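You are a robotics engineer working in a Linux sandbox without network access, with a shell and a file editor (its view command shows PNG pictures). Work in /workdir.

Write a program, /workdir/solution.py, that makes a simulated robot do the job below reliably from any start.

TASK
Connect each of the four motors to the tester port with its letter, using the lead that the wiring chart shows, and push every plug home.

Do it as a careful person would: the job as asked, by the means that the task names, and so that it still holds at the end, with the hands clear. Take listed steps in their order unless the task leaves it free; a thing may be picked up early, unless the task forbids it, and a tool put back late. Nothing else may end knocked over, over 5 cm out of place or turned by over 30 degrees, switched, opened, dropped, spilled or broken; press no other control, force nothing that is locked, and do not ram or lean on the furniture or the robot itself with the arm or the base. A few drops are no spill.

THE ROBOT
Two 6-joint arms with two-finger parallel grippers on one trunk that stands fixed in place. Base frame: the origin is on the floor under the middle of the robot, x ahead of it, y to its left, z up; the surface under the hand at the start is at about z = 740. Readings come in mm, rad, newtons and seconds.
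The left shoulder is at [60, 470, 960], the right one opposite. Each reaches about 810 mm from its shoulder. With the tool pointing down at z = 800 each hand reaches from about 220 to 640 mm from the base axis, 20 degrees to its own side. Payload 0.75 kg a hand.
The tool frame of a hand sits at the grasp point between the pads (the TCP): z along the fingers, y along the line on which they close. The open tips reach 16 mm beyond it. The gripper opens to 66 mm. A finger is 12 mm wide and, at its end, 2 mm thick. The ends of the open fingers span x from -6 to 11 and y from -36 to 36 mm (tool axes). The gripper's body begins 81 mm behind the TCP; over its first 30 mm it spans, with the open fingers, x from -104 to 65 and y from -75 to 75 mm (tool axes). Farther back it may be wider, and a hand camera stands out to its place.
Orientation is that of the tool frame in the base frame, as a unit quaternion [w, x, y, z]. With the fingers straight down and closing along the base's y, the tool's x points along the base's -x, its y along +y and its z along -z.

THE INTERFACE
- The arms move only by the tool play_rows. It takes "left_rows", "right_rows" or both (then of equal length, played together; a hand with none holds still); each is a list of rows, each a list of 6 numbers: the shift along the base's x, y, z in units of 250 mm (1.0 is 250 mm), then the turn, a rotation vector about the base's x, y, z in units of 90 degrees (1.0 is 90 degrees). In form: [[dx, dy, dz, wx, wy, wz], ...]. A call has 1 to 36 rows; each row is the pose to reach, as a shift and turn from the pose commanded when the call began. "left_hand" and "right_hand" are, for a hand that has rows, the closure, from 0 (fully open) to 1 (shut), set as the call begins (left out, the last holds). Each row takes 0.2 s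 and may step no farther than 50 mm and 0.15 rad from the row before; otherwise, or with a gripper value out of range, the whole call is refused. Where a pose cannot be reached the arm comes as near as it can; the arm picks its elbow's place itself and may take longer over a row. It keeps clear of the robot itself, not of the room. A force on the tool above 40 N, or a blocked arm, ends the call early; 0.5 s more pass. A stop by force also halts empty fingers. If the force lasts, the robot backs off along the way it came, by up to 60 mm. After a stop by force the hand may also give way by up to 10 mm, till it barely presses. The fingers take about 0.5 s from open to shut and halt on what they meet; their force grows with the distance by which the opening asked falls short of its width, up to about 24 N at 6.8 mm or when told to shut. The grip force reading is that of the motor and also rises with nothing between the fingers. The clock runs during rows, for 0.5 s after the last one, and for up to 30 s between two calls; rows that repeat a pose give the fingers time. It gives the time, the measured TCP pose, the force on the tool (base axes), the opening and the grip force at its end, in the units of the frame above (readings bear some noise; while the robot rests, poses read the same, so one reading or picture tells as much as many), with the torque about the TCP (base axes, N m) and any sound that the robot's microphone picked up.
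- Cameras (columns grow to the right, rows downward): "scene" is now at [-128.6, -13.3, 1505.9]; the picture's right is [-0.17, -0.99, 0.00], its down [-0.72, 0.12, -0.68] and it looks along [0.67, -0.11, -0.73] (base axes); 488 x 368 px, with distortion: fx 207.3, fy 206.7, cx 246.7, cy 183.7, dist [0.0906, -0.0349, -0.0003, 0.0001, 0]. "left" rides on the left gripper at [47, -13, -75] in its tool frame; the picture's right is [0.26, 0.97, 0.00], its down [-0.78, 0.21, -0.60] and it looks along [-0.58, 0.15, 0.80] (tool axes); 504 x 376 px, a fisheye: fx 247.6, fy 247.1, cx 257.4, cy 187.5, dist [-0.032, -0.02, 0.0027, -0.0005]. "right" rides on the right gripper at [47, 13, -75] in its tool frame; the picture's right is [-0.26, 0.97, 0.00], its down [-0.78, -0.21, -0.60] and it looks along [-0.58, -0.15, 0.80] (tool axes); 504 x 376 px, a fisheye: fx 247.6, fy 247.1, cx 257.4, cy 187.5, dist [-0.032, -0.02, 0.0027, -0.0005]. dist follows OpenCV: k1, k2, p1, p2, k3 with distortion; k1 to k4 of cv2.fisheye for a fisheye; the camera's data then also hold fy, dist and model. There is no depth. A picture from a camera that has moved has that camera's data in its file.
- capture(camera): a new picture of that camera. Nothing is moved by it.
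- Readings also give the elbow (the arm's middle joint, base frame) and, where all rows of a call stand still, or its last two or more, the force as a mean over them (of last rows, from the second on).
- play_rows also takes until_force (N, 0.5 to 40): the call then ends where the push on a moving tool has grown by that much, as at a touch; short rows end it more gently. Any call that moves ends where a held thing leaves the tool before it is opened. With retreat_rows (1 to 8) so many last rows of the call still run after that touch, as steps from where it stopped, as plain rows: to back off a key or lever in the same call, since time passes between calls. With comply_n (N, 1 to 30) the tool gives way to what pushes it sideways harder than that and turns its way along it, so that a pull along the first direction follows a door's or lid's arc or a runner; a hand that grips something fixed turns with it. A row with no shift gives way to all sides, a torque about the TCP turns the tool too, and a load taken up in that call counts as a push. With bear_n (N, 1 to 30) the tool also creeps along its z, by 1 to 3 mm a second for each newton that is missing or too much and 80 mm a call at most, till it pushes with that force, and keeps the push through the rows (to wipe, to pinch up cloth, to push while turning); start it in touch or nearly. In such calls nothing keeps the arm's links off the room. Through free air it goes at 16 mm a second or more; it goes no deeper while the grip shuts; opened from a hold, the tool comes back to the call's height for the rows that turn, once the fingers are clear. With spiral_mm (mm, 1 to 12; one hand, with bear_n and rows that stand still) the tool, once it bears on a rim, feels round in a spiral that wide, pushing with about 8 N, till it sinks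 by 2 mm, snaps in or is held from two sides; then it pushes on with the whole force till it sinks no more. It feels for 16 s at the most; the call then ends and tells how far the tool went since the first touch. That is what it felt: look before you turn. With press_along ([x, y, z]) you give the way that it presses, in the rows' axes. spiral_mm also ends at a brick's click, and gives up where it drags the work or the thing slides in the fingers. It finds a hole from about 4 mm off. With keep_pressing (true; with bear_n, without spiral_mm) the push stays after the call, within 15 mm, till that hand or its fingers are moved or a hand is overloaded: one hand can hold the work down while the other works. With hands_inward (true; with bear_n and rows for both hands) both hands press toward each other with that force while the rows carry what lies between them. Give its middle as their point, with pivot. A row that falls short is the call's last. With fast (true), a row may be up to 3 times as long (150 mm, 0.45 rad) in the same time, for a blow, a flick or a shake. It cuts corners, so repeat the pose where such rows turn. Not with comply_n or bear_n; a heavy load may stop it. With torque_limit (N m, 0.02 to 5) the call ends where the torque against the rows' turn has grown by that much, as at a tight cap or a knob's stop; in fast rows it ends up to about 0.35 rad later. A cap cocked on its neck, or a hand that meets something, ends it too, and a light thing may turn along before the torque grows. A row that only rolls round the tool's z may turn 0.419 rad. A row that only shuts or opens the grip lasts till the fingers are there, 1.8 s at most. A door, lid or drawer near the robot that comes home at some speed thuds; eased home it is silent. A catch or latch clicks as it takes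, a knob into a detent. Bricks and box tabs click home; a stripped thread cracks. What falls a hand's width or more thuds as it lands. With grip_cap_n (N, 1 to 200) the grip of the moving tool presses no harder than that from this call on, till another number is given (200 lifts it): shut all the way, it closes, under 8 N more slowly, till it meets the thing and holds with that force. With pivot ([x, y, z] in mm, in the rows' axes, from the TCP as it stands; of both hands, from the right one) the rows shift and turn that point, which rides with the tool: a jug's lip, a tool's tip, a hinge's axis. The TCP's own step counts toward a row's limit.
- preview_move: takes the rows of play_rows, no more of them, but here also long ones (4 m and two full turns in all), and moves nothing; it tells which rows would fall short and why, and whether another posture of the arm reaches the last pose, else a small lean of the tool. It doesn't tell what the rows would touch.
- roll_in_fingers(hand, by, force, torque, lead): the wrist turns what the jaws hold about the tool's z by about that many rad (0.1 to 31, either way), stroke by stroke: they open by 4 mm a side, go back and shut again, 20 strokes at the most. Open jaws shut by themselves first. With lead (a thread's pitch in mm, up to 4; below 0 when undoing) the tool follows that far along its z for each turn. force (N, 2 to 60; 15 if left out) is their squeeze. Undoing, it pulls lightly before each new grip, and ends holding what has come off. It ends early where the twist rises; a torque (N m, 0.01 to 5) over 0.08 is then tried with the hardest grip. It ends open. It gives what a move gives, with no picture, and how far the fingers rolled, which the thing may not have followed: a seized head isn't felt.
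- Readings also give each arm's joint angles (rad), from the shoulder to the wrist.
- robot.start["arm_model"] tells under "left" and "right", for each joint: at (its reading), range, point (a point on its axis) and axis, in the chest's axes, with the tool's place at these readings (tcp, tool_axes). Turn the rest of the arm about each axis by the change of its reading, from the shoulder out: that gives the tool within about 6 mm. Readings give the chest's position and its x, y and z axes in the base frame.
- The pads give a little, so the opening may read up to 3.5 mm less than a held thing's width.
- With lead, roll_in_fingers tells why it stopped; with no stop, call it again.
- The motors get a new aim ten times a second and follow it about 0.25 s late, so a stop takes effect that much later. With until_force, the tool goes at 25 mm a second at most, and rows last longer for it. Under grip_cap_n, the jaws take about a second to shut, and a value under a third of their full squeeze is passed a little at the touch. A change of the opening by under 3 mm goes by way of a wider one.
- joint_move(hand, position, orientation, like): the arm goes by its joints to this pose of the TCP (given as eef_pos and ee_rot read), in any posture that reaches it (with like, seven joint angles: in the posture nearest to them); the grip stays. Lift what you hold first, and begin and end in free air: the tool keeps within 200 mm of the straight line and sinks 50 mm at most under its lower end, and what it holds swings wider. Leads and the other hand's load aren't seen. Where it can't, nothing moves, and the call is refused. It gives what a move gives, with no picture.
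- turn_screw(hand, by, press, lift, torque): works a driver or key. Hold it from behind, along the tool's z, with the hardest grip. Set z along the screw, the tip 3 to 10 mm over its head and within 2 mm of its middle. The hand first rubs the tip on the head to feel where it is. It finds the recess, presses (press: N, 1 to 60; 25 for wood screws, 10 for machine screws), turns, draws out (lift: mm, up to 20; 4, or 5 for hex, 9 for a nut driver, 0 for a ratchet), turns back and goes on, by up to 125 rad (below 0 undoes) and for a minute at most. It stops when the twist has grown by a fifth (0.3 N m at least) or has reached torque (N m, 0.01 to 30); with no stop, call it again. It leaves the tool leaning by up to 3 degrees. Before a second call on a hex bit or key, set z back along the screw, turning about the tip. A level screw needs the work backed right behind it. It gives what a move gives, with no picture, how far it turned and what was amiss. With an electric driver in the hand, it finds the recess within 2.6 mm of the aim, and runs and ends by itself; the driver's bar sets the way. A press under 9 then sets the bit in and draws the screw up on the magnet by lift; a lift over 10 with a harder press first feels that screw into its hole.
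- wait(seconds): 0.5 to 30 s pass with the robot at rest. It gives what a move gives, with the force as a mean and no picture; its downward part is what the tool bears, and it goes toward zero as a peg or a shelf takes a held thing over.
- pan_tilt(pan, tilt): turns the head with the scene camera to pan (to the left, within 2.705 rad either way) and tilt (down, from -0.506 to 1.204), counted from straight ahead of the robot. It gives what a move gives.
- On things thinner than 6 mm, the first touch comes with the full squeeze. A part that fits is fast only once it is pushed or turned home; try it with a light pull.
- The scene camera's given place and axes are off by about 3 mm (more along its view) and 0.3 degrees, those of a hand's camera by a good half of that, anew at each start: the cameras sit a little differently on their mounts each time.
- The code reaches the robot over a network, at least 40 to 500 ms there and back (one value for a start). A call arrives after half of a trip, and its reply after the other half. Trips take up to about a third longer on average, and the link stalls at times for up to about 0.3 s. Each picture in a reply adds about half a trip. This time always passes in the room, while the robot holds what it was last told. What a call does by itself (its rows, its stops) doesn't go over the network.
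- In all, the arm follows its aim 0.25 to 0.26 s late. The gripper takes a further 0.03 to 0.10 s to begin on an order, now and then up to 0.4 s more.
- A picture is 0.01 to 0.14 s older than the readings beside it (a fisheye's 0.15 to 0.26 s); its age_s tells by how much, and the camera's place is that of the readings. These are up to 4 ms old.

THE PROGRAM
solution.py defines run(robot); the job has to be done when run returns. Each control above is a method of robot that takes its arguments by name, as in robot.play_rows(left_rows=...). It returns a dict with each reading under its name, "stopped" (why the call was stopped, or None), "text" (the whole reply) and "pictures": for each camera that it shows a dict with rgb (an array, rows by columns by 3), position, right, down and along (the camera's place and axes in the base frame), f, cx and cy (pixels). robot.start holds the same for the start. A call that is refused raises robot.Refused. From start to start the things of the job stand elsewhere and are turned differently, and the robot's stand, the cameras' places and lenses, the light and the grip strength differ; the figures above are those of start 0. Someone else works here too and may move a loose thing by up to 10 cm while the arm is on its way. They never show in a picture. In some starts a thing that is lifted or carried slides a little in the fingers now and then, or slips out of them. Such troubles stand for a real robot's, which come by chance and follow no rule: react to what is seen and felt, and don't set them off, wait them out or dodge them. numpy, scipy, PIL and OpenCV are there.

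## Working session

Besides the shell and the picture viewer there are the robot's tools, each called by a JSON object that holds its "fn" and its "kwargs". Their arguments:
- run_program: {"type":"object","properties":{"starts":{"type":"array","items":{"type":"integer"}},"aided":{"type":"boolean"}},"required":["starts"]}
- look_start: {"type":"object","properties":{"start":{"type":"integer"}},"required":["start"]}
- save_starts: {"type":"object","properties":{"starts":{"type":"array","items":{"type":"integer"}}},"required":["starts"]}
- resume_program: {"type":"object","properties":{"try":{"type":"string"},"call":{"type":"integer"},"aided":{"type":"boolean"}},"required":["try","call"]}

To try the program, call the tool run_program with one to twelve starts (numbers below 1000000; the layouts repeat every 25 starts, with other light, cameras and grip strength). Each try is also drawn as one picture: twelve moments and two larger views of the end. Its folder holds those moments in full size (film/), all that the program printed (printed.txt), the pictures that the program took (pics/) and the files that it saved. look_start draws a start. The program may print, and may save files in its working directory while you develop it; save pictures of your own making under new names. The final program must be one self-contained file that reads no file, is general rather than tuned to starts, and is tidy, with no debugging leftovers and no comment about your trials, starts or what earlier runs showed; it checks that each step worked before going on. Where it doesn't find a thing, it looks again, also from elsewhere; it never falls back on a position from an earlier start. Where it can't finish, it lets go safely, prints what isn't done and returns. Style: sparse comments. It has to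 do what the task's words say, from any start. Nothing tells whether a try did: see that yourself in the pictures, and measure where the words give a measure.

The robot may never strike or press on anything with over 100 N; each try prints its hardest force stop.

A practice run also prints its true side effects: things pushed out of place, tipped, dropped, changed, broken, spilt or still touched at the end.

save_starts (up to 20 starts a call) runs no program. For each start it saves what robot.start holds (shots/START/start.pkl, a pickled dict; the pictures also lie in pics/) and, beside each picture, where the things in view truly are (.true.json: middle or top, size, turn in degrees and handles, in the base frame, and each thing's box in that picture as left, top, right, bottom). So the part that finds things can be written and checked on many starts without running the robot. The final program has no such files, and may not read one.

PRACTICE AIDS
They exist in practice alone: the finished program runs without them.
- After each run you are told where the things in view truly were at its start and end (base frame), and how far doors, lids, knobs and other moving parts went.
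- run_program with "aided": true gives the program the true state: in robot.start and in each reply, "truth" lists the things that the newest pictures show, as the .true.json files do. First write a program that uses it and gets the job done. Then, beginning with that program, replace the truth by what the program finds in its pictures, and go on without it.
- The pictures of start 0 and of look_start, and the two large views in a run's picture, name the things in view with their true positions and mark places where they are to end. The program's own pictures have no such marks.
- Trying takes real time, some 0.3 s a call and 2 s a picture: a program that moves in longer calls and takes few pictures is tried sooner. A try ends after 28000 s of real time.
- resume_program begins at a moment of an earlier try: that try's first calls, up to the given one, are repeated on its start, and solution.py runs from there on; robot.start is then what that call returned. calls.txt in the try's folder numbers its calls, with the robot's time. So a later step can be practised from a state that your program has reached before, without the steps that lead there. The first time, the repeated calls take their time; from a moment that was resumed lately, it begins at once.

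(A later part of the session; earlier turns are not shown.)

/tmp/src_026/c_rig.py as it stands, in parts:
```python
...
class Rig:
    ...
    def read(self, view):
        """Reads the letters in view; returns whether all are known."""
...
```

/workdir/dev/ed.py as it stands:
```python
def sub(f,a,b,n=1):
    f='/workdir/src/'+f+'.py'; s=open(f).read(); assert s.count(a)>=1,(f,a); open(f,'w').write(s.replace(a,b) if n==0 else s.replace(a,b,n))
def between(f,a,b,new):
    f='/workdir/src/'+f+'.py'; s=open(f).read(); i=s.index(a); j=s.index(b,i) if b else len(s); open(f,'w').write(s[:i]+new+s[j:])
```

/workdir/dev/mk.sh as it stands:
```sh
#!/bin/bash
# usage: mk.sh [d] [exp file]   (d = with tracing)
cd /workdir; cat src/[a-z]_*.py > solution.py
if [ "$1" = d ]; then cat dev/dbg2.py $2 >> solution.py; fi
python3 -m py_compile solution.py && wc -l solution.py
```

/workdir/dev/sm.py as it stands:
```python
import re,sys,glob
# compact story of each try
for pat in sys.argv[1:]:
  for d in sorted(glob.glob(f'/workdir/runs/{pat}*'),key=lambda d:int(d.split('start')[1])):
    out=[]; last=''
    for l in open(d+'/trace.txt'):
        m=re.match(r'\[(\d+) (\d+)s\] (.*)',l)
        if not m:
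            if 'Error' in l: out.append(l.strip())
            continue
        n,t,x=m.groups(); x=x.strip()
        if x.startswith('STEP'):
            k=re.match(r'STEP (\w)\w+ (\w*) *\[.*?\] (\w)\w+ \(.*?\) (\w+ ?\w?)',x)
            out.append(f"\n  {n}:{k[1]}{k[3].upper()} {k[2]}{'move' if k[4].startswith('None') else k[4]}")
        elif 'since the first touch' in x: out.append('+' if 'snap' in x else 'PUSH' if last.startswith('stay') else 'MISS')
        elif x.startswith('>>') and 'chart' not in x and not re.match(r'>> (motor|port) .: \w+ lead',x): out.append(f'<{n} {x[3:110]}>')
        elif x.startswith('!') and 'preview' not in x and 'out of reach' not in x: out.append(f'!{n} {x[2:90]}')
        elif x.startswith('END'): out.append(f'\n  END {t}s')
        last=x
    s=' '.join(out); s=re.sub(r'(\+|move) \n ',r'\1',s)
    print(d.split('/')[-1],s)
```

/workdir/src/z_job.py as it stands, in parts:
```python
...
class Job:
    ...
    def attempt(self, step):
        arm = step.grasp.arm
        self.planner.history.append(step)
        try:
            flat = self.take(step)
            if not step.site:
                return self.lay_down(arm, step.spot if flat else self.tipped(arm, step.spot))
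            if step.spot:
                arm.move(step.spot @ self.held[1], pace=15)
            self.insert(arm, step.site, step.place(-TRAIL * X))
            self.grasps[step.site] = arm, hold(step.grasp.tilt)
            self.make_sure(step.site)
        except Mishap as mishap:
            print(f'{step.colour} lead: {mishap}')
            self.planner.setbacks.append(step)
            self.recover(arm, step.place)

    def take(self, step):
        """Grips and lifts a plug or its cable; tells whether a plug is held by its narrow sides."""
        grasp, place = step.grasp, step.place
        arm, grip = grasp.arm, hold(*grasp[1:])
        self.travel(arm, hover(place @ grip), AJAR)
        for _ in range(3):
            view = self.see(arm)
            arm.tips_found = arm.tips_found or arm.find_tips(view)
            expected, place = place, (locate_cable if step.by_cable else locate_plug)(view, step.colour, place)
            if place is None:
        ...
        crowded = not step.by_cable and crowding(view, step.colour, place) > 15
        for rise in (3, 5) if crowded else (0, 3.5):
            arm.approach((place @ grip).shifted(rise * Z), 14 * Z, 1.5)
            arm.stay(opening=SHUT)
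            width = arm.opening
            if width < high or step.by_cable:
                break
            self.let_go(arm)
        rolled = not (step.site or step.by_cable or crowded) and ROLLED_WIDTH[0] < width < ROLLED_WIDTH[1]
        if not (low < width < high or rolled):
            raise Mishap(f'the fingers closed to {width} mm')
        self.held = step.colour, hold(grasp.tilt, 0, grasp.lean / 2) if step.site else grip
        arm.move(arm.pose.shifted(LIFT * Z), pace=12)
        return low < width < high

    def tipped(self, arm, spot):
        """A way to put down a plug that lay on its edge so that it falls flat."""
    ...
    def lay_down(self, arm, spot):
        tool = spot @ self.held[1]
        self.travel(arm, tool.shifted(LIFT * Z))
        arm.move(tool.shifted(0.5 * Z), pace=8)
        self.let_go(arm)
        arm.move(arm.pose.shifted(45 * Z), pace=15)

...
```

{"fn": "run_program", "kwargs": {"starts": [0]}}

```text
start 0: the program ran to its end; ended at 959 s after 226 calls; force stops 0; side effects: none; picture: runs/035_start0/film.png
truly, at the start (base frame, mm): blue motor lead middle [275.0, 10.0, 743.0]; blue motor plug middle [258.0, 201.0, 746.0], turned 5.0 degrees; blue motor plug middle [292.0, -182.0, 746.0], turned -175.0 degrees; red motor lead middle [359.0, 33.0, 743.0]; red motor plug middle [376.0, 224.0, 746.0], turned -5.0 degrees; red motor plug middle [342.0, -158.0, 746.0], turned 175.0 degrees; yellow motor lead middle [394.0, -132.0, 743.0]; yellow motor plug middle [368.0, 58.0, 746.0], turned 8.0 degrees; yellow motor plug middle [420.0, -322.0, 746.0], turned -172.0 degrees; green motor lead middle [447.0, -46.0, 744.0]; green motor plug middle [499.0, 138.0, 746.0], turned -14.0 degrees;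 green motor plug middle [382.0, -226.0, 746.0], turned 156.0 degrees; control board middle [455.0, -435.0, 750.0], turned -93.0 degrees; fan bridge middle [305.0, -470.0, 750.0], turned -87.0 degrees; wiring chart middle [720.0, -5.0, 873.0], turned -96.0 degrees; towel tray middle [440.0, 455.0, 752.0], turned -90.0 degrees
truly, at the end (base frame, mm): blue motor lead middle [275.0, 10.0, 743.0]; blue motor plug middle [258.0, 201.0, 746.0], turned 5.0 degrees; blue motor plug middle [292.0, -182.0, 746.0], turned -175.0 degrees; red motor lead middle [359.0, 33.0, 743.0]; red motor plug middle [376.0, 224.0, 746.0], turned -5.0 degrees; red motor plug middle [342.0, -158.0, 746.0], turned 175.0 degrees; yellow motor lead middle [394.0, -132.0, 743.0]; yellow motor plug middle [368.0, 58.0, 746.0], turned 8.0 degrees; yellow motor plug middle [420.0, -322.0, 746.0], turned -172.0 degrees; green motor lead middle [447.0, -46.0, 744.0]; green motor plug middle [499.0, 138.0, 746.0], turned -14.0 degrees; green motor plug middle [382.0, -226.0, 746.0], turned 156.0 degrees; control board middle [455.0, -435.0, 750.0], turned -93.0 degrees; towel tray middle [440.0, 455.0, 752.0], turned -90.0 degrees; fan bridge middle [305.0, -470.0, 750.0], turned -87.0 degrees; wiring chart middle [720.0, -5.0, 873.0], turned -96.0 degrees
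```

```bash
cd /workdir && cut -c1-230 runs/035_start0/trace.txt | grep -v "True \[" | head -30; grep -c "True \[" runs/035_start0/trace.txt
```

```text
[7 22s] every row is in reach
[8 22s] every row is in reach
[9 24s] [ 8.7  5.4 18.  12.  -1.8 19.1] True
[226 959s] END cpu 25
50
```

```bash
cd /workdir && grep -n "Shortfall\|skirting" src/*.py && ls runs | tail -3 && sed -n 1,200p src/b_view.py
```

```text
src/a_geom.py:21:class Shortfall(Mishap):
src/e_arm.py:18:def skirting(aims):
src/e_arm.py:254:        self.play(skirting(aims), opening)
src/e_arm.py:257:            raise Shortfall(f'the {self.side} hand fell short of its goal')
src/z_job.py:58:                with suppress(Shortfall):
033_start9
034_start0
035_start0
# Hue, its spread (degrees) and saturation, with the bench mat taken as grey.
COLOURS = {'red': (2, 13, 0.58), 'yellow': (46, 13, 0.6), 'green': (119, 28, 0.36), 'blue': (221, 28, 0.42),
           'orange': (23, 10, 0.65)}
LEADS = ('red', 'yellow', 'green', 'blue')
CHROMA = np.array([[1, -0.5, -0.5], [0, 0.866, -0.866]], np.float32)


class View:
    """A picture, its lens and the best estimate of the camera's pose."""
    ray_tables = {}

    def __init__(self, picture):
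        self.rgb = np.asarray(picture['rgb'], np.float32)
        self.grey = self.rgb.mean(2)
        self.size = np.array(self.grey.shape[::-1])
        self.f = np.array([picture['f'], picture.get('fy', picture['f'])])
        self.c = np.array([picture['cx'], picture['cy']])
        self.k = np.array(picture['dist'], float)
        self.fisheye = picture['model'] == 'fisheye'
        axes = np.array([picture['right'], picture['down'], picture['along']], float)
        self.read = self.pose = Pose(picture['position'], squared_up(axes.T))
        lens = (*self.f, *self.c, *self.k)
        if lens not in self.ray_tables:
            self.ray_tables[lens] = self.unproject(np.dstack(np.meshgrid(*map(np.arange, self.size))))
        self.rays = self.ray_tables[lens]
        self.open = self.clear = self.rays[..., 2] > (0.56 if self.fisheye else 0)
        self.white = np.full(3, 170, np.float32)
        self.maps = {}

    def pixels(self, P):
        k = self.k
        if self.fisheye:
            r = np.maximum(np.hypot(P[..., 0], P[..., 1]), 1e-9)
            t = np.arctan2(r, P[..., 2])
            gain = t / r * np.polyval([*k[::-1], 1], np.minimum(t, 1.4) ** 2)
            return P[..., :2] * gain[..., None] * self.f + self.c
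        m = P[..., :2] / np.maximum(P[..., 2:], 1e-6)
        r2 = np.minimum((m * m).sum(-1, keepdims=True), 2.5)
        tangential = 2 * m * (m @ k[3:1:-1])[..., None] + r2 * k[3:1:-1]
        return (m * np.polyval([k[4], k[1], k[0], 1], r2) + tangential) * self.f + self.c

    def unproject(self, uv):
        m = (uv - self.c) / self.f
        for _ in range(20):
            t = np.linalg.norm(m, axis=-1, keepdims=True) + 1e-9
            t_ray = t if self.fisheye else np.arctan(t)
            ray = np.concatenate([m / t * np.sin(t_ray), np.cos(t_ray)], -1)
            m = m + 0.8 * (uv - self.pixels(ray)) / self.f
        return ray

    def project(self, points, pose=None):
        pose = pose or self.pose
        return self.pixels((np.asarray(points, float) - pose.p) @ pose.R)

    def on_level(self, uv, z):
        d = self.pose.R @ self.unproject(np.asarray(uv, float))
        return self.pose.p + d * (z - self.pose.p[2]) / min(d[2], -1e-3)

    def sample(self, image, uv):
        maps = np.asarray(uv, np.float32)
        flat = maps.reshape(-1, maps.shape[-2] if maps.ndim > 2 else 1, 2)
        out = cv2.remap(np.asarray(image, np.float32), flat, None, cv2.INTER_LINEAR)
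        return out.reshape(maps.shape[:-1] + image.shape[2:])

    def sees(self, points):
        return self.sample(self.clear, self.project(points)) > 0.99

    def balance(self, points):
        """Takes the white balance from those points of the mat that are in view."""
        values = self.sample(self.rgb, self.project(points))[self.sees(points)]
        values = values[values.max(1) < 252]
        if len(values) > 60:
            light = values.sum(1)
            self.white = np.median(values[light >= np.percentile(light, 40)], 0)
            self.maps = {}
        return len(values) > 60

    def tint(self, colour):
        """Linear in the pixel values, so blur does not shift its edges."""
        hue = COLOURS[colour][0] * DEG
        return (self.rgb / self.white) @ (np.float32([np.cos(hue), np.sin(hue)]) @ CHROMA)

    def share(self, colour):
        """How much of each pixel has this colour, from 0 to 1."""
        if colour not in self.maps:
            n = cv2.GaussianBlur(self.rgb, (0, 0), 0.7) / self.white
            chroma = n @ CHROMA.T
            hue, spread, saturation = COLOURS[colour]
            off = (np.arctan2(chroma[..., 1], chroma[..., 0]) / DEG - hue + 180) % 360 - 180
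            strength = np.linalg.norm(chroma, axis=2) / (n.max(2) + 0.15) / saturation
            gate = np.exp(-(off / spread) ** 4)
            self.maps[colour] = (np.clip((strength - 0.15) / 0.7, 0, 1) * gate).astype(np.float32)
        return self.maps[colour]

    def leads(self):
        """The pixels on and next to any lead."""
        if LEADS not in self.maps:
            self.maps[LEADS] = cv2.dilate(np.uint8(sum(map(self.share, LEADS)) > 0.45), np.ones((5, 5))) > 0
        return self.maps[LEADS]

    def silhouette(self, solids, grow=0, pose=None):
        """The pixels that convex solids, each given by its corners, cover."""
        mask = np.zeros(self.grey.shape, np.uint8)
        for points in solids:
            hull = cv2.convexHull(np.int32(np.clip(self.project(points, pose), -3000, 3000) * 8))
            cv2.fillConvexPoly(mask, hull, 1, shift=3)
            if grow:
                cv2.polylines(mask, [hull], True, 1, 2 * grow, shift=3)
        return mask > 0

    def hide(self, solids, grow=3):
        self.clear = self.clear & ~self.silhouette(solids, grow)


def correlate(image, template, mask):
    """Normalised correlation of a masked template at every place in the image."""
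    def slide(a, b):
        return cv2.matchTemplate(a, b.astype(np.float32), cv2.TM_CCORR)
    count = mask.sum()
    centred = (template - template[mask].mean()) * mask
    spread = np.maximum(slide(image * image, mask) - slide(image, mask) ** 2 / count, 0)
    return slide(image, centred) / np.sqrt((spread + 16 * count) * ((centred ** 2).sum() + 1e-6))


def summit(scores, least):
    """The best place in a map of scores, to a fraction of a pixel from its middle, and its score."""
    i, j = np.unravel_index(scores.argmax(), scores.shape)
    n = scores[max(i - 1, 0):i + 2, max(j - 1, 0):j + 2]
    if scores[i, j] < least or n.shape != (3, 3):
        return None
    mixed = (n[0, 0] + n[2, 2] - n[0, 2] - n[2, 0]) / 4
    curve = np.array([[n[1] @ [1, -2, 1], mixed], [mixed, n[:, 1] @ [1, -2, 1]]])
    if np.linalg.eigvalsh(curve)[1] > -0.003:
        return None
    offset = np.linalg.solve(curve, [(n[1, 0] - n[1, 2]) / 2, (n[0, 1] - n[2, 1]) / 2])
    return np.array([j, i]) - len(scores) // 2 + np.clip(offset, -1, 1), scores[i, j]


def cut(image, low, high):
    """The part of an image between two corners, black beyond its border."""
    shift = np.float32([[1, 0, -low[0]], [0, 1, -low[1]]])
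    size = tuple(int(v) for v in np.subtract(high, low))
    return cv2.warpAffine(np.asarray(image, np.float32), shift, size, flags=cv2.INTER_NEAREST)
```

```bash
cd /workdir && sed -n 60,230p src/c_rig.py
```

```text
        low = np.maximum(uv.min(0).astype(int) - 3, 0)
        high = np.minimum(uv.max(0).astype(int) + 5, view.size)
        if min(high - low) < 10:
            return None
        box = np.s_[low[1]:high[1], low[0]:high[0]]
        d = view.rays[box] @ eye.R.T
        slope = (d[..., :2] / np.maximum(-d[..., 2:], 1e-3)).astype(np.float32)
        place = (eye.p[:2] + slope * eye.p[2]).astype(np.float32)
        fine = (cv2.resize(place, None, fx=4, fy=4) + 20) * TEXELS
        image = cv2.remap(self.texture, fine, None, cv2.INTER_LINEAR, borderMode=cv2.BORDER_REPLICATE)
        image = cv2.GaussianBlur(cv2.resize(image, place.shape[1::-1], interpolation=cv2.INTER_AREA), (0, 0), 1)
        mask = (np.abs(place) < np.array(self.size) / 2).all(2)
        if self.kind == 'foot label':
            mask &= place[..., 1] - 6 * slope[..., 1] < 12
        whole = mask.sum()
        mask &= view.clear[box] & ~view.leads()[box]
        if mask.sum() < max(40, min(0.5 * whole, 600)) or image[mask].std() < 0.15:
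            return None
        return low, high, image, mask

    def scores(self, view, reach):
        expected = self.expect(view)
        if expected is None:
            return None
        low, high, image, mask = expected
        return correlate(cut(view.grey, low - reach, high + reach), image, mask)

    def spot(self, view, reach, least):
        """The mark's middle in the picture and its uncertainty, or None."""
        scores = self.scores(view, reach)
        best = None if scores is None else summit(scores, least)
        return best and (view.project(self.pose.p) + best[0], 0.15 + 4 * (1 - best[1]))


class Rig:
    LEVEL = np.array([-Y, X, Z]).T
    UPRIGHT = np.array([-Y, Z, -X]).T

    def __init__(self, pose):
        self.pose = pose
        self.letters, self.evidence = {}, {site: np.zeros(4) for site in SITES}
        hole = rectangle(13.8, 6.8)
        port, socket = pattern(0, rectangle(23, 17), hole), pattern(1, hole)
        self.marks = []
        for i in range(4):
            self.add('port', i, (0, PORT_Y[i], PORT_Z), self.LEVEL, (30, 24), port)
            self.add('socket', i, (SOCKET_X, MOTOR_Y[i], SOCKET_Z), self.UPRIGHT, (20.5, 14.5), socket)
        self.mat = pose([(x, y, 0) for x in range(-300, -45, 8) for y in range(-330, 290, 8)])

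    def add(self, kind, index, place, axes, size, texture):
        self.marks.append(Mark(kind, index, self.pose @ Pose(place, axes), size, texture))

    def lettering(self, site, letter):
        """The marks that this letter would make at a port or a motor."""
        kind, i = site
        if kind == 'port':
            specs = [('port letter', (-25.4, PORT_Y[i], PORT_Z), self.LEVEL, (28, 24), 0, (19.6, 20))]
        else:
            specs = [('head label', (LABEL_X, MOTOR_Y[i], 57), self.UPRIGHT, (18.5, 17), 1, (13.5, 14.2)),
                     ('foot label', (LABEL_X, MOTOR_Y[i], 16), self.UPRIGHT, (23, 18), 1, (14.5, 15.2))]
        return [Mark(name, i, self.pose @ Pose(place, axes), size, pattern(ground, glyph(letter, *type_size)))
                for name, place, axes, size, ground, type_size in specs]

    def read(self, view):
        """Reads the letters in view; returns whether all are known."""
        for site in SITES:
            for marks in zip(*(self.lettering(site, letter) for letter in LETTERS)):
                maps = [mark.scores(view, 2) for mark in marks]
                if all(m is not None for m in maps):
                    self.evidence[site] = max(self.evidence[site], np.max(maps, (1, 2)), key=distinctness)
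        for sites in (SITES[:4], SITES[4:]):
            if sites[0] not in self.letters:
                for site, letter in zip(sites, assign([self.evidence[site] for site in sites])):
                    self.name(site, letter)
        return len(self.letters) == len(SITES)

    def name(self, site, letter):
        self.letters[site] = letter
        self.marks += self.lettering(site, letter)

    def site(self, kind, letter):
        return next(site for site in SITES if site.kind == kind and self.letters[site] == letter)

    def mouth(self, site):
        """A socket's mouth, with the axes of a plug in it: along, across, and its top."""
        kind, i = site
        if kind == 'port':
            return self.pose @ Pose((0, PORT_Y[i], PORT_Z), np.array([-Z, -Y, -X]).T)
        return self.pose @ Pose((SOCKET_X, MOTOR_Y[i], SOCKET_Z))

    def search(self, view, reach, rolls):
        """Matches all marks together, for a camera whose pose is only roughly known."""
        start, best = view.pose, (0, [])
        for roll in rolls:
            view.pose = start @ Pose((0, 0, 0), rot(Z * roll * DEG))
            maps = [(m, np.maximum(s, 0) ** 3) for m in self.marks if (s := m.scores(view, reach)) is not None]
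            if not maps:
                continue
            total = cv2.GaussianBlur(sum(cv2.dilate(s, np.ones((5, 5))) for _, s in maps), (0, 0), 1)
            if total.max() > best[0]:
                low = np.array(cv2.minMaxLoc(total)[3]) - 4
                peaks = [(m, cv2.minMaxLoc(cut(s, low, low + 9))) for m, s in maps]
                best = total.max(), [(m, view.project(m.pose.p) + low + peak[3] - reach, 1.5)
                                     for m, peak in peaks if peak[1] > 0.65 ** 3]
        view.pose = start
        return best[1]

    def sightings(self, view, reach, least):
        return [(m, *seen) for m in self.marks if (seen := m.spot(view, reach, least))]


def find_rig(view):
    """The rig's pose from the orange flags on its motors, or None."""
    pitch = 3.0
    xs, ys = np.arange(380, 700, pitch), np.arange(-520, 520, pitch)
    grid = np.dstack([*np.meshgrid(xs, ys), np.full((len(ys), len(xs)), TABLE + FLAG_Z)])
    orange = cv2.GaussianBlur(view.sample(view.share('orange'), view.project(grid)), (0, 0), 6 / pitch)
    peaks = (orange == cv2.dilate(orange, np.ones((11, 11)))) & (orange > 0.12)
    flags, best = grid[peaks][np.argsort(-orange[peaks])[:10], :2], (np.inf, None)
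    for four in combinations(sorted(flags, key=lambda flag: -flag[1]), 4):
        middle = np.mean(four, 0)
        along = unit(np.array(MOTOR_Y) @ (four - middle))
        miss = np.abs(four - middle - np.outer(MOTOR_Y, along)).max()
        if miss < min(12, best[0]):
            best = miss, Pose((*middle, TABLE), rot(Z * np.arctan2(-along[0], along[1])))
    return best[1]


def read_chart(view, rig):
    """For each coloured bar of the chart in view, how well each letter fits the motor's box at its left end."""
    board = rig.pose @ Pose((172, 0, 133), rot(Y * 30 * DEG) @ Rig.UPRIGHT)
    across, up = np.meshgrid(np.arange(-380, 200), np.arange(200, -200, -1))
    uv = view.project(board(np.dstack([across, up, 0 * up])))
    clear = view.sample(view.clear, uv) > 0.99
    bars = {}
    for colour in LEADS:
        mask = np.uint8((view.sample(view.share(colour), uv) > 0.5) & clear)
        count, labels, stats, _ = cv2.connectedComponentsWithStats(cv2.morphologyEx(mask, cv2.MORPH_OPEN, np.ones((5, 9))))
        long = [i for i in range(1, count) if stats[i, 2] > 36 and 6 < stats[i, 4] / stats[i, 2] < 22]
        if long:
            rows, columns = np.nonzero(labels == min(long, key=lambda i: stats[i, 0]))
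            slope = np.polyfit(columns, rows, 1)
            left = np.percentile(columns, 1)
            bars[colour] = np.array([left, np.polyval(slope, left)]), slope[0]
    if len(bars) < 3:
        return {}
    ends = np.array(sorted((end for end, _ in bars.values()), key=lambda end: end[1]))
    row = min(np.diff(ends, axis=0), key=norm) / 63
    along = unit([1, np.median([slope for _, slope in bars.values()])]) * norm(row)
    grey, scores = view.sample(view.grey, uv), {}
    letters = [cv2.GaussianBlur(pattern(0, glyph(letter, 16.5, 18.5)), (0, 0), 1.3 * TEXELS)
               [::-TEXELS, ::TEXELS][6:-6, 8:-8] for letter in LETTERS]
    for colour, (end, _) in bars.items():
        warp = np.c_[along, row, end - 39 * along - 28 * row]
        box = cv2.warpAffine(grey, warp, (41, 41), flags=cv2.WARP_INVERSE_MAP | cv2.INTER_LINEAR)
        scores[colour] = np.array([correlate(box, letter, letter > -1).max() for letter in letters])
    return scores
```

```bash
cd /workdir && cat > /tmp/e1.py <<'EOF'
exec(open('/workdir/dev/ed.py').read())
sub('z_job', '''            flat = self.take(step)
            if not step.site:
                return self.lay_down(arm, step.spot if flat else self.tipped(arm, step.spot))
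''', '''            if not self.take(step):
                self.planner.setbacks.append(step)
                return self.lay_down(arm, self.tipped(arm, step.place if step.site else step.spot))
            if not step.site:
                return self.lay_down(arm, step.spot)
''')
sub('z_job', "rolled = not (step.site or step.by_cable or crowded) and", "rolled = not (step.by_cable or crowded) and")
sub('z_job', '''"""Grips and lifts a plug or its cable; tells whether a plug is held by its narrow sides."""''', '''"""Grips and lifts a plug or its cable; false if the plug turns out to have lain on its edge."""''')
EOF
python3 /tmp/e1.py; dev/mk.sh d
```

```text
1722 solution.py
```

{"fn": "run_program", "kwargs": {"starts": [10,11,13,14,15,16,17,18,19,3]}}

```text
start 10: the program ran to its end; ended at 602 s after 318 calls; force stops 0; side effects: none; picture: runs/036_start10/film.png
truly, at the start (base frame, mm): blue motor lead middle [293.0, -9.0, 743.0]; blue motor plug middle [297.0, 183.0, 746.0], turned -1.0 degrees; blue motor plug middle [287.0, -201.0, 746.0], turned 179.0 degrees; red motor lead middle [348.0, -107.0, 743.0]; red motor plug middle [340.0, 85.0, 746.0], turned 2.0 degrees; red motor plug middle [356.0, -299.0, 746.0], turned -178.0 degrees; yellow motor lead middle [450.0, -101.0, 743.0]; yellow motor plug middle [393.0, 82.0, 746.0], turned 17.0 degrees; yellow motor plug middle [509.0, -284.0, 746.0], turned -162.0 degrees; green motor lead middle [495.0, 48.0, 743.0]; green motor plug middle [508.0, 239.0, 746.0], turned -4.0 degrees; green motor plug middle [490.0, -144.0, 746.0], turned -179.0 degrees; towel tray middle [440.0, 455.0, 752.0], turned -90.0 degrees; control board middle [455.0, -435.0, 750.0], turned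 -93.0 degrees; fan bridge middle [305.0, -470.0, 750.0], turned -87.0 degrees
truly, at the end (base frame, mm): blue motor lead middle [473.0, -123.0, 794.0]; blue motor plug middle [540.0, -29.0, 784.0], turned 87.0 degrees; blue motor plug middle [505.0, -220.0, 779.0], turned -90.0 degrees; red motor lead middle [457.0, 82.0, 780.0]; red motor plug middle [505.0, 118.0, 779.0], turned -90.0 degrees; red motor plug middle [540.0, 47.0, 784.0], turned 89.0 degrees; yellow motor lead middle [465.0, -99.0, 781.0]; yellow motor plug middle [540.0, -67.0, 784.0], turned 90.0 degrees; yellow motor plug middle [505.0, -138.0, 779.0], turned -90.0 degrees; green motor lead middle [484.0, 106.0, 777.0]; green motor plug middle [505.0, 200.0, 779.0], turned -90.0 degrees; green motor plug middle [540.0, 9.0, 784.0], turned 89.0 degrees; control board middle [455.0, -435.0, 750.0], turned -93.0 degrees; towel tray middle [440.0, 455.0, 752.0], turned -90.0 degrees; fan bridge middle [305.0, -470.0, 750.0], turned -87.0 degrees; wiring chart middle [766.0, -60.0, 873.0], turned -89.0 degrees

start 11: the program ran to its end; ended at 1838 s after 901 calls; force stops 1, the hardest at 64 N; side effects: none; picture: runs/036_start11/film.png
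truly, at the start (base frame, mm): blue motor lead middle [311.0, 38.0, 743.0]; blue motor plug middle [282.0, 227.0, 746.0], turned 1.0 degrees; blue motor plug middle [352.0, -149.0, 746.0], turned -170.0 degrees; red motor lead middle [269.0, 18.0, 744.0]; red motor plug middle [338.0, 191.0, 746.0], turned -34.0 degrees; red motor plug middle [283.0, -164.0, 746.0], turned -157.0 degrees; yellow motor lead middle [454.0, 52.0, 743.0]; yellow motor plug middle [473.0, 242.0, 746.0], turned -2.0 degrees; yellow motor plug middle [436.0, -139.0, 746.0], turned 175.0 degrees; green motor lead middle [442.0, 114.0, 744.0]; green motor plug middle [401.0, 301.0, 746.0], turned 6.0 degrees; green motor plug middle [487.0, -72.0, 746.0], turned -171.0 degrees; towel tray middle [440.0, 555.0, 752.0], turned -90.0 degrees; control board middle [455.0, -335.0, 750.0], turned -93.0 degrees; fan bridge middle [305.0, -370.0, 750.0], turned -87.0 degrees; wiring chart middle [703.0, 81.0, 873.0], turned -95.0 degrees
truly, at the end (base frame, mm): blue motor lead middle [377.0, -9.0, 769.0]; blue motor plug middle [356.0, 127.0, 752.0], turned 21.0 degrees; blue motor plug middle [503.0, -119.0, 779.0], turned -95.0 degrees; red motor lead middle [388.0, 91.0, 760.0]; red motor plug middle [502.0, 213.0, 779.0], turned -67.0 degrees; red motor plug middle [334.0, 27.0, 749.0], turned 5.0 degrees; yellow motor lead middle [395.0, 207.0, 756.0]; yellow motor plug middle [386.0, 198.0, 750.0], turned -108.0 degrees; yellow motor plug middle [389.0, 151.0, 746.0], turned -141.0 degrees; green motor lead middle [467.0, 196.0, 770.0]; green motor plug middle [505.0, 300.0, 779.0], turned -90.0 degrees; green motor plug middle [539.0, 109.0, 784.0], turned 91.0 degrees; fan bridge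 middle [305.0, -370.0, 750.0], turned -87.0 degrees; control board middle [455.0, -335.0, 750.0], turned -93.0 degrees; towel tray middle [440.0, 555.0, 752.0], turned -90.0 degrees; wiring chart middle [703.0, 81.0, 873.0], turned -95.0 degrees

start 13: the program ran to its end; ended at 705 s after 374 calls; force stops 0; side effects: none; picture: runs/036_start13/film.png
truly, at the start (base frame, mm): blue motor lead middle [292.0, -198.0, 744.0]; blue motor plug middle [306.0, -7.0, 746.0], turned -3.0 degrees; blue motor plug middle [270.0, -388.0, 746.0], turned 173.0 degrees; red motor lead middle [285.0, -157.0, 743.0]; red motor plug middle [259.0, 29.0, 746.0], turned -6.0 degrees; red motor plug middle [336.0, -340.0, 746.0], turned -170.0 degrees; yellow motor lead middle [399.0, -169.0, 744.0]; yellow motor plug middle [422.0, 21.0, 746.0], turned -11.0 degrees; yellow motor plug middle [384.0, -361.0, 746.0], turned 175.0 degrees; green motor lead middle [394.0, -81.0, 743.0]; green motor plug middle [357.0, 103.0, 746.0], turned -3.0 degrees; green motor plug middle [470.0, -256.0, 746.0], turned -157.0 degrees; control board middle [455.0, -535.0, 750.0], turned -93.0 degrees; fan bridge middle [305.0, -570.0, 750.0], turned -87.0 degrees; wiring chart middle [707.0, -98.0, 873.0], turned -87.0 degrees; towel tray middle [440.0, 355.0, 752.0], turned -90.0 degrees
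truly, at the end (base frame, mm): blue motor lead middle [470.0, -223.0, 793.0]; blue motor plug middle [540.0, -129.0, 784.0], turned 89.0 degrees; blue motor plug middle [505.0, -320.0, 779.0], turned -90.0 degrees; red motor lead middle [456.0, -15.0, 794.0]; red motor plug middle [505.0, 18.0, 779.0], turned -90.0 degrees; red motor plug middle [540.0, -53.0, 784.0], turned 90.0 degrees; yellow motor lead middle [479.0, -164.0, 788.0]; yellow motor plug middle [540.0, -167.0, 784.0], turned 89.0 degrees; yellow motor plug middle [505.0, -238.0, 779.0], turned -90.0 degrees; green motor lead middle [482.0, 9.0, 779.0]; green motor plug middle [505.0, 100.0, 779.0], turned -90.0 degrees; green motor plug middle [539.0, -90.0, 785.0], turned 90.0 degrees; towel tray middle [440.0, 355.0, 752.0], turned -90.0 degrees; control board middle [455.0, -535.0, 750.0], turned -93.0 degrees; fan bridge middle [305.0, -570.0, 750.0], turned -87.0 degrees; wiring chart middle [707.0, -98.0, 873.0], turned -87.0 degrees

start 14: the program ran to its end; ended at 645 s after 349 calls; force stops 0; side effects: none; picture: runs/036_start14/film.png
truly, at the start (base frame, mm): blue motor lead middle [331.0, -83.0, 743.0]; blue motor plug middle [319.0, 109.0, 746.0], turned 4.0 degrees; blue motor plug middle [343.0, -274.0, 746.0], turned -176.0 degrees; red motor lead middle [461.0, -89.0, 743.0]; red motor plug middle [464.0, 103.0, 746.0], turned -2.0 degrees; red motor plug middle [461.0, -280.0, 746.0], turned -180.0 degrees; yellow motor lead middle [395.0, -160.0, 743.0]; yellow motor plug middle [376.0, 31.0, 746.0], turned 6.0 degrees; yellow motor plug middle [414.0, -351.0, 746.0], turned -174.0 degrees; green motor lead middle [483.0, -2.0, 744.0];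 green motor plug middle [507.0, 188.0, 746.0], turned -6.0 degrees; green motor plug middle [439.0, -188.0, 746.0], turned 161.0 degrees; control board middle [455.0, -485.0, 750.0], turned -93.0 degrees; fan bridge middle [305.0, -520.0, 750.0], turned -87.0 degrees; wiring chart middle [703.0, -30.0, 873.0], turned -94.0 degrees; towel tray middle [440.0, 405.0, 752.0], turned -90.0 degrees
truly, at the end (base frame, mm): blue motor lead middle [473.0, -172.0, 796.0]; blue motor plug middle [540.0, -79.0, 784.0], turned 89.0 degrees; blue motor plug middle [505.0, -270.0, 779.0], turned -90.0 degrees; red motor lead middle [475.0, 26.0, 777.0]; red motor plug middle [505.0, 68.0, 780.0], turned -91.0 degrees; red motor plug middle [540.0, -3.0, 784.0], turned 87.0 degrees; yellow motor lead middle [466.0, -150.0, 782.0]; yellow motor plug middle [540.0, -117.0, 784.0], turned 90.0 degrees; yellow motor plug middle [505.0, -188.0, 779.0], turned -90.0 degrees; green motor lead middle [481.0, 56.0, 786.0]; green motor plug middle [505.0, 150.0, 779.0], turned -90.0 degrees; green motor plug middle [540.0, -41.0, 784.0], turned 89.0 degrees; towel tray middle [440.0, 405.0, 752.0], turned -90.0 degrees; control board middle [455.0, -485.0, 750.0], turned -93.0 degrees; fan bridge middle [305.0, -520.0, 750.0], turned -87.0 degrees; wiring chart middle [703.0, -30.0, 873.0], turned -94.0 degrees

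start 15: the program ran to its end; ended at 1958 s after 932 calls; force stops 1, the hardest at 40 N; side effects: none; picture: runs/036_start15/film.png
truly, at the start (base frame, mm): blue motor lead middle [285.0, -131.0, 743.0]; blue motor plug middle [265.0, 60.0, 746.0], turned 6.0 degrees; blue motor plug middle [306.0, -322.0, 746.0], turned -174.0 degrees; red motor lead middle [461.0, -63.0, 743.0]; red motor plug middle [460.0, 128.0, 746.0], turned -3.0 degrees; red motor plug middle [459.0, -253.0, 746.0], turned 176.0 degrees; yellow motor lead middle [450.0, -67.0, 744.0]; yellow motor plug middle [500.0, 118.0, 746.0], turned -10.0 degrees; yellow motor plug middle [407.0, -253.0, 746.0], turned 173.0 degrees; green motor lead middle [414.0, 40.0, 743.0]; green motor plug middle [407.0, 232.0, 746.0], turned 2.0 degrees; green motor plug middle [417.0, -152.0, 749.0], turned 180.0 degrees
truly, at the end (base frame, mm): blue motor lead middle [474.0, -119.0, 791.0]; blue motor plug middle [539.0, -29.0, 784.0], turned 90.0 degrees; blue motor plug middle [505.0, -220.0, 779.0], turned -90.0 degrees; red motor lead middle [460.0, 76.0, 777.0]; red motor plug middle [505.0, 118.0, 779.0], turned -90.0 degrees; red motor plug middle [540.0, 47.0, 784.0], turned 91.0 degrees; yellow motor lead middle [367.0, -156.0, 760.0]; yellow motor plug middle [330.0, -144.0, 747.0], turned 89.0 degrees; yellow motor plug middle [504.0, -140.0, 779.0], turned 98.0 degrees; green motor lead middle [466.0, 106.0, 793.0]; green motor plug middle [505.0, 200.0, 779.0], turned -90.0 degrees; green motor plug middle [540.0, 9.0, 784.0], turned 90.0 degrees; fan bridge middle [305.0, -470.0, 750.0], turned -87.0 degrees; control board middle [455.0, -435.0, 750.0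], turned -93.0 degrees; towel tray middle [440.0, 455.0, 752.0], turned -90.0 degrees; wiring chart middle [710.0, -69.0, 873.0], turned -100.0 degrees

start 16: the program ran to its end; ended at 1871 s after 939 calls; force stops 1, the hardest at 40 N; side effects: none; picture: runs/036_start16/film.png
truly, at the start (base frame, mm): blue motor lead middle [252.0, 51.0, 743.0]; blue motor plug middle [279.0, 241.0, 746.0], turned -8.0 degrees; blue motor plug middle [225.0, -139.0, 746.0], turned 172.0 degrees; red motor lead middle [307.0, 29.0, 743.0]; red motor plug middle [340.0, 218.0, 746.0], turned -10.0 degrees; red motor plug middle [274.0, -160.0, 746.0], turned 170.0 degrees; yellow motor lead middle [413.0, 5.0, 743.0]; yellow motor plug middle [468.0, 189.0, 746.0], turned -17.0 degrees; yellow motor plug middle [358.0, -179.0, 746.0], turned 163.0 degrees; green motor lead middle [482.0, 99.0, 743.0]; green motor plug middle [489.0, 291.0, 746.0], turned -2.0 degrees; green motor plug middle [475.0, -93.0, 746.0], turned 178.0 degrees; control board middle [455.0, -385.0, 750.0], turned -93.0 degrees; fan bridge middle [305.0, -420.0, 750.0], turned -87.0 degrees; wiring chart middle [709.0, 56.0, 873.0], turned -85.0 degrees
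truly, at the end (base frame, mm): blue motor lead middle [502.0, -91.0, 805.0]; blue motor plug middle [540.0, 21.0, 784.0], turned 91.0 degrees; blue motor plug middle [505.0, -170.0, 779.0], turned -89.0 degrees; red motor lead middle [503.0, 68.0, 786.0]; red motor plug middle [503.0, 148.0, 751.0], turned -56.0 degrees; red motor plug middle [540.0, 97.0, 784.0], turned 90.0 degrees; yellow motor lead middle [490.0, -9.0, 784.0]; yellow motor plug middle [540.0, -17.0, 784.0], turned -90.0 degrees; yellow motor plug middle [505.0, -87.0, 779.0], turned -90.0 degrees; green motor lead middle [483.0, 158.0, 777.0]; green motor plug middle [505.0, 250.0, 779.0], turned -90.0 degrees; green motor plug middle [540.0, 60.0, 784.0], turned 89.0 degrees; control board middle [455.0, -385.0, 750.0], turned -93.0 degrees; fan bridge middle [305.0, -420.0, 750.0], turned -87.0 degrees; towel tray middle [443.0, 508.0, 752.0], turned -89.0 degrees; wiring chart middle [709.0, 56.0, 873.0], turned -85.0 degrees

start 17: the program ran to its end; ended at 559 s after 292 calls; force stops 0; side effects: none; picture: runs/036_start17/film.png
truly, at the start (base frame, mm): blue motor lead middle [298.0, -134.0, 744.0]; blue motor plug middle [262.0, 54.0, 746.0], turned 14.0 degrees; blue motor plug middle [310.0, -324.0, 746.0], turned -179.0 degrees; red motor lead middle [325.0, 20.0, 743.0]; red motor plug middle [341.0, 202.0, 746.0], turned 10.0 degrees; red motor plug middle [223.0, -131.0, 746.0], turned 133.0 degrees; yellow motor lead middle [422.0, -86.0, 743.0]; yellow motor plug middle [383.0, 101.0, 746.0], turned 10.0 degrees; yellow motor plug middle [459.0, -274.0, 746.0], turned -174.0 degrees; green motor lead middle [445.0, -57.0, 744.0]; green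 motor plug middle [476.0, 132.0, 746.0], turned -7.0 degrees; green motor plug middle [401.0, -244.0, 746.0], turned 166.0 degrees; fan bridge middle [305.0, -470.0, 750.0], turned -87.0 degrees; control board middle [455.0, -435.0, 750.0], turned -93.0 degrees
truly, at the end (base frame, mm): blue motor lead middle [473.0, -123.0, 795.0]; blue motor plug middle [540.0, -29.0, 784.0], turned 89.0 degrees; blue motor plug middle [505.0, -220.0, 779.0], turned -89.0 degrees; red motor lead middle [460.0, 80.0, 779.0]; red motor plug middle [505.0, 118.0, 779.0], turned -90.0 degrees; red motor plug middle [540.0, 47.0, 784.0], turned 89.0 degrees; yellow motor lead middle [466.0, -97.0, 779.0]; yellow motor plug middle [540.0, -67.0, 784.0], turned 92.0 degrees; yellow motor plug middle [505.0, -138.0, 779.0], turned -90.0 degrees; green motor lead middle [484.0, 107.0, 778.0]; green motor plug middle [505.0, 200.0, 779.0], turned -90.0 degrees; green motor plug middle [540.0, 9.0, 784.0], turned 91.0 degrees; control board middle [455.0, -435.0, 750.0], turned -93.0 degrees; towel tray middle [440.0, 455.0, 752.0], turned -90.0 degrees; fan bridge middle [305.0, -470.0, 750.0], turned -87.0 degrees

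start 18: the program ran to its end; ended at 591 s after 314 calls; force stops 0; side effects: none; picture: runs/036_start18/film.png
truly, at the start (base frame, mm): blue motor lead middle [327.0, -38.0, 743.0]; blue motor plug middle [307.0, 153.0, 746.0], turned 6.0 degrees; blue motor plug middle [346.0, -229.0, 746.0], turned -174.0 degrees; red motor lead middle [398.0, -23.0, 743.0]; red motor plug middle [372.0, 167.0, 746.0], turned 4.0 degrees; red motor plug middle [437.0, -211.0, 746.0], turned -166.0 degrees; yellow motor lead middle [358.0, 59.0, 743.0]; yellow motor plug middle [322.0, 247.0, 746.0], turned 12.0 degrees; yellow motor plug middle [398.0, -129.0, 746.0], turned -168.0 degrees; green motor lead middle [478.0, -3.0, 743.0]; green motor plug middle [483.0, 189.0, 746.0], turned -2.0 degrees; green motor plug middle [473.0, -195.0, 746.0], turned 178.0 degrees; control board middle [455.0, -385.0, 750.0], turned -93.0 degrees; fan bridge middle [305.0, -420.0, 750.0], turned -87.0 degrees; towel tray middle [440.0, 505.0, 752.0], turned -90.0 degrees
truly, at the end (base frame, mm): blue motor lead middle [471.0, -73.0, 814.0]; blue motor plug middle [540.0, 21.0, 784.0], turned 91.0 degrees; blue motor plug middle [505.0, -170.0, 779.0], turned -90.0 degrees; red motor lead middle [458.0, 134.0, 780.0]; red motor plug middle [505.0, 168.0, 779.0], turned -90.0 degrees; red motor plug middle [540.0, 97.0, 784.0], turned 89.0 degrees; yellow motor lead middle [489.0, -63.0, 830.0]; yellow motor plug middle [540.0, -17.0, 784.0], turned 90.0 degrees; yellow motor plug middle [505.0, -88.0, 779.0], turned -89.0 degrees; green motor lead middle [483.0, 157.0, 777.0]; green motor plug middle [505.0, 250.0, 779.0], turned -90.0 degrees;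 green motor plug middle [540.0, 60.0, 784.0], turned 88.0 degrees; control board middle [455.0, -385.0, 750.0], turned -93.0 degrees; fan bridge middle [305.0, -420.0, 750.0], turned -87.0 degrees; towel tray middle [440.0, 505.0, 752.0], turned -90.0 degrees; wiring chart middle [713.0, 96.0, 873.0], turned -88.0 degrees

start 19: the program ran to its end; ended at 1874 s after 968 calls; force stops 1, the hardest at 46 N; side effects: none; picture: runs/036_start19/film.png
truly, at the start (base frame, mm): blue motor lead middle [301.0, -16.0, 743.0]; blue motor plug middle [305.0, 176.0, 746.0], turned -1.0 degrees; blue motor plug middle [296.0, -208.0, 746.0], turned 179.0 degrees; red motor lead middle [354.0, 44.0, 743.0]; red motor plug middle [380.0, 234.0, 746.0], turned -8.0 degrees; red motor plug middle [329.0, -147.0, 746.0], turned 172.0 degrees; yellow motor lead middle [447.0, -125.0, 744.0]; yellow motor plug middle [468.0, 65.0, 746.0], turned -12.0 degrees; yellow motor plug middle [442.0, -317.0, 746.0], turned 178.0 degrees; green motor lead middle [457.0, -8.0, 743.0]; green motor plug middle [429.0, 181.0, 746.0], turned 3.0 degrees; green motor plug middle [492.0, -196.0, 746.0], turned -173.0 degrees; control board middle [455.0, -435.0, 750.0], turned -93.0 degrees; fan bridge middle [305.0, -470.0, 750.0], turned -87.0 degrees; wiring chart middle [713.0, 12.0, 873.0], turned -82.0 degrees; towel tray middle [440.0, 455.0, 752.0], turned -90.0 degrees
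truly, at the end (base frame, mm): blue motor lead middle [477.0, -123.0, 790.0]; blue motor plug middle [540.0, -29.0, 784.0], turned 90.0 degrees; blue motor plug middle [505.0, -220.0, 779.0], turned -90.0 degrees; red motor lead middle [454.0, 82.0, 779.0]; red motor plug middle [505.0, 118.0, 779.0], turned -91.0 degrees; red motor plug middle [539.0, 47.0, 784.0], turned 90.0 degrees; yellow motor lead middle [388.0, -250.0, 759.0]; yellow motor plug middle [505.0, -138.0, 779.0], turned 90.0 degrees; yellow motor plug middle [337.0, -391.0, 750.0], turned 41.0 degrees; green motor lead middle [482.0, 104.0, 776.0]; green motor plug middle [504.0, 200.0, 779.0], turned -90.0 degrees; green motor plug middle [540.0, 9.0, 784.0], turned 89.0 degrees; control board middle [455.0, -435.0, 750.0], turned -93.0 degrees; towel tray middle [440.0, 455.0, 752.0], turned -90.0 degrees; fan bridge middle [305.0, -470.0, 750.0], turned -87.0 degrees; wiring chart middle [713.0, 12.0, 873.0], turned -82.0 degrees

start 3: the program ran to its end; ended at 626 s after 306 calls; force stops 0; side effects: none; picture: runs/036_start3/film.png
truly, at the start (base frame, mm): blue motor lead middle [279.0, -135.0, 743.0]; blue motor plug middle [297.0, 56.0, 746.0], turned -2.0 degrees; blue motor plug middle [246.0, -324.0, 746.0], turned 169.0 degrees; red motor lead middle [462.0, -47.0, 743.0]; red motor plug middle [448.0, 145.0, 746.0], turned 4.0 degrees; red motor plug middle [464.0, -238.0, 746.0], turned 178.0 degrees; yellow motor lead middle [347.0, -7.0, 743.0]; yellow motor plug middle [303.0, 180.0, 746.0], turned 13.0 degrees; yellow motor plug middle [390.0, -194.0, 746.0], turned -167.0 degrees; green motor lead middle [460.0, 28.0, 744.0]; green motor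 plug middle [488.0, 217.0, 746.0], turned -4.0 degrees; green motor plug middle [429.0, -161.0, 746.0], turned 174.0 degrees; control board middle [455.0, -435.0, 750.0], turned -93.0 degrees; fan bridge middle [305.0, -470.0, 750.0], turned -87.0 degrees
truly, at the end (base frame, mm): blue motor lead middle [472.0, -123.0, 794.0]; blue motor plug middle [539.0, -29.0, 784.0], turned 90.0 degrees; blue motor plug middle [505.0, -220.0, 779.0], turned -90.0 degrees; red motor lead middle [460.0, 97.0, 777.0]; red motor plug middle [505.0, 118.0, 779.0], turned -91.0 degrees; red motor plug middle [539.0, 47.0, 784.0], turned 89.0 degrees; yellow motor lead middle [465.0, -100.0, 781.0]; yellow motor plug middle [539.0, -67.0, 784.0], turned 91.0 degrees; yellow motor plug middle [505.0, -138.0, 779.0], turned -90.0 degrees; green motor lead middle [484.0, 107.0, 786.0]; green motor plug middle [505.0, 200.0, 779.0], turned -90.0 degrees; green motor plug middle [540.0, 9.0, 784.0], turned 91.0 degrees; control board middle [455.0, -435.0, 750.0], turned -93.0 degrees; towel tray middle [440.0, 455.0, 752.0], turned -90.0 degrees; fan bridge middle [305.0, -470.0, 750.0], turned -87.0 degrees; wiring chart middle [744.0, -74.0, 873.0], turned -80.0 degrees
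```

```bash
cd /workdir && python3 dev/sm.py 036_start10 036_start13 036_start14 036_start17 036_start18 036_start3 | cut -c1-400; python3 dev/sm.py 036_start11 | cut -c1-330
```

```text
036_start10 
  26:gR move 48:gL motor Y + 72:gL port Y + 102:yR move 122:yR motor E + 153:yR port E + 183:rL motor X + 207:rL port X + 242:bR motor Z + 274:bR port Z MISS + END 602s
036_start13 
  26:yR motor E + 60:yR port E + 84:gL motor Y + 116:gR port Y + 147:bR motor Z + 170:bR port Z + 198:rL motor X MISS MISS + 257:rR port X + <301 yellow lead: no longer home in motor E> 
  304:yR motor E MISS <330 yellow lead: the plug does not sit in the fingers as it should> 
  338:yR motor E + END 705s
036_start14 
  26:gR move 42:gR move 56:gL motor Y + 89:gR port Y + 124:rL move 140:rL motor X + 171:rR port X + 205:yR motor E + 232:yR port E + 265:bR motor Z MISS + 312:bR port Z + END 645s
036_start17 
  26:gL motor Y + 54:gL port Y + 83:yR motor E MISS + 135:yR port E + 169:rL motor X + 201:rL port X + 229:bR motor Z + 258:bR port Z + END 559s
036_start18 
  26:gL move 42:gL motor Y MISS + 83:gL port Y + 110:rL motor X + 140:rL port X MISS + 183:yR motor E + 214:yL port E + 240:bR motor Z + 274:bL port Z + END 591s
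036_start3 
  26:gL move 42:gL motor Y + 74:gL port Y + 99:rL motor X + 123:rL port X <125 red lead: it cannot be taken as it lies> 
  131:rL port X <142 red lead: the fingers closed to 0.0 mm> 
  148:rL port X + 182:yR motor E MISS + 216:yR port E + 238:bR motor Z + 267:bR port Z + END 626s
036_start11 
  26:yR motor E + 63:yL port E MISS <89 yellow lead: the plug does not sit in the fingers as it should> 
  99:yL move 113:yL port E <129 yellow lead: the fingers closed to 10.8 mm> 
  137:yL port E <145 yellow lead: the fingers closed to 10.8 mm> 
  152:yL move 169:yL move <171 yellow lead: it cannot be taken as it lies> 
  178:yL move <180 yellow lead: it cannot be taken as it lies> 
  186:yL CABLEmove 201:yL port E <203 yellow lead: it cannot be taken as it lies> 
  209:yL port E <216 yellow lead: the fingers closed to 2.3 mm> 
  223:yL port E <232 yellow lead: the plug does not sit in the fingers as it should> 
  241:gL motor Y + 273:gL port Y + 307:bR motor Z + 339:bL port Z + 376:rL motor X + 407:rL port X <419 red lead: the plug does not sit in the fingers as it should> 
  428:rR move 451:rL port X <453 red lead: it cannot be taken as it lies> 
  459:rL port X <463 red lead: it cannot be taken as it lies> 
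  469:rL port X <479 red lead: the plug does not sit in the fingers as it should> !483 play_rows ['stopped in row 4 (left hand): the held thing left the tool; the commanded po <483 while backing out: stopped in row 4 (left hand): the held thing left the tool; the commanded pose is now th> 
  490:rR move !508 play_rows ['heard: pop'] <532 red lead: no longer home in motor X> 
  535:rL motor X + 562:rL port X 
  580:rL port X 
  595:rL move 610:rL port X <612 red lead: it cannot be taken as it lies> 
  618:rL port X <622 red lead: it is no longer where it was seen> 
  628:rL move !641 play_rows ['heard: pop'] <657 blue lead: no longer home in port Z> 
  660:bL port Z <664 blue lead: it cannot be taken as it lies> 
  670:bL port Z <675 blue lead: it is no longer where it was seen> 
  681:bL move <683 blue lead: it cannot be taken as it lies> 
  689:bL port Z <691 blue lead: it cannot be taken as it lies> 
  697:bL CABLEmove 716:bL port Z <718 blue lead: it cannot be taken as it lies> 
  725:bL port Z <728 blue lead: it cannot be taken as it lies> 
  734:bL port Z <738 blue lead: it cannot be taken as it lies> 
  744:bL move <756 blue lead: the fingers closed to 0.0 mm> 
  763:yL port E <765 yellow lead: it is no longer where it was seen> 
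  772:bL CABLEmove 792:bL port Z <805 blue lead: the plug does not sit in the fingers as it should> 
  815:bL move !821 play_rows ['stopped in row 1 (left hand): the force on the tool passed its limit at 64 N <821 blue lead: the fingers closed to 0.0 mm> 
  829:yL port E <831 yellow lead: it is no longer where it was seen> 
  837:bL move 857:yL port E <859 yellow lead: it is no longer where it was seen> 
  865:yL move !876 play_rows ['heard: pop'] <901 yellow lead: no longer home in motor E> <901 stopping: too many tries have failed> <901 motor E: NOT connected> <901 port X: NOT connected> <901 port Z: NOT connected> <901 port E: NOT connected> 
  END 1838s
```

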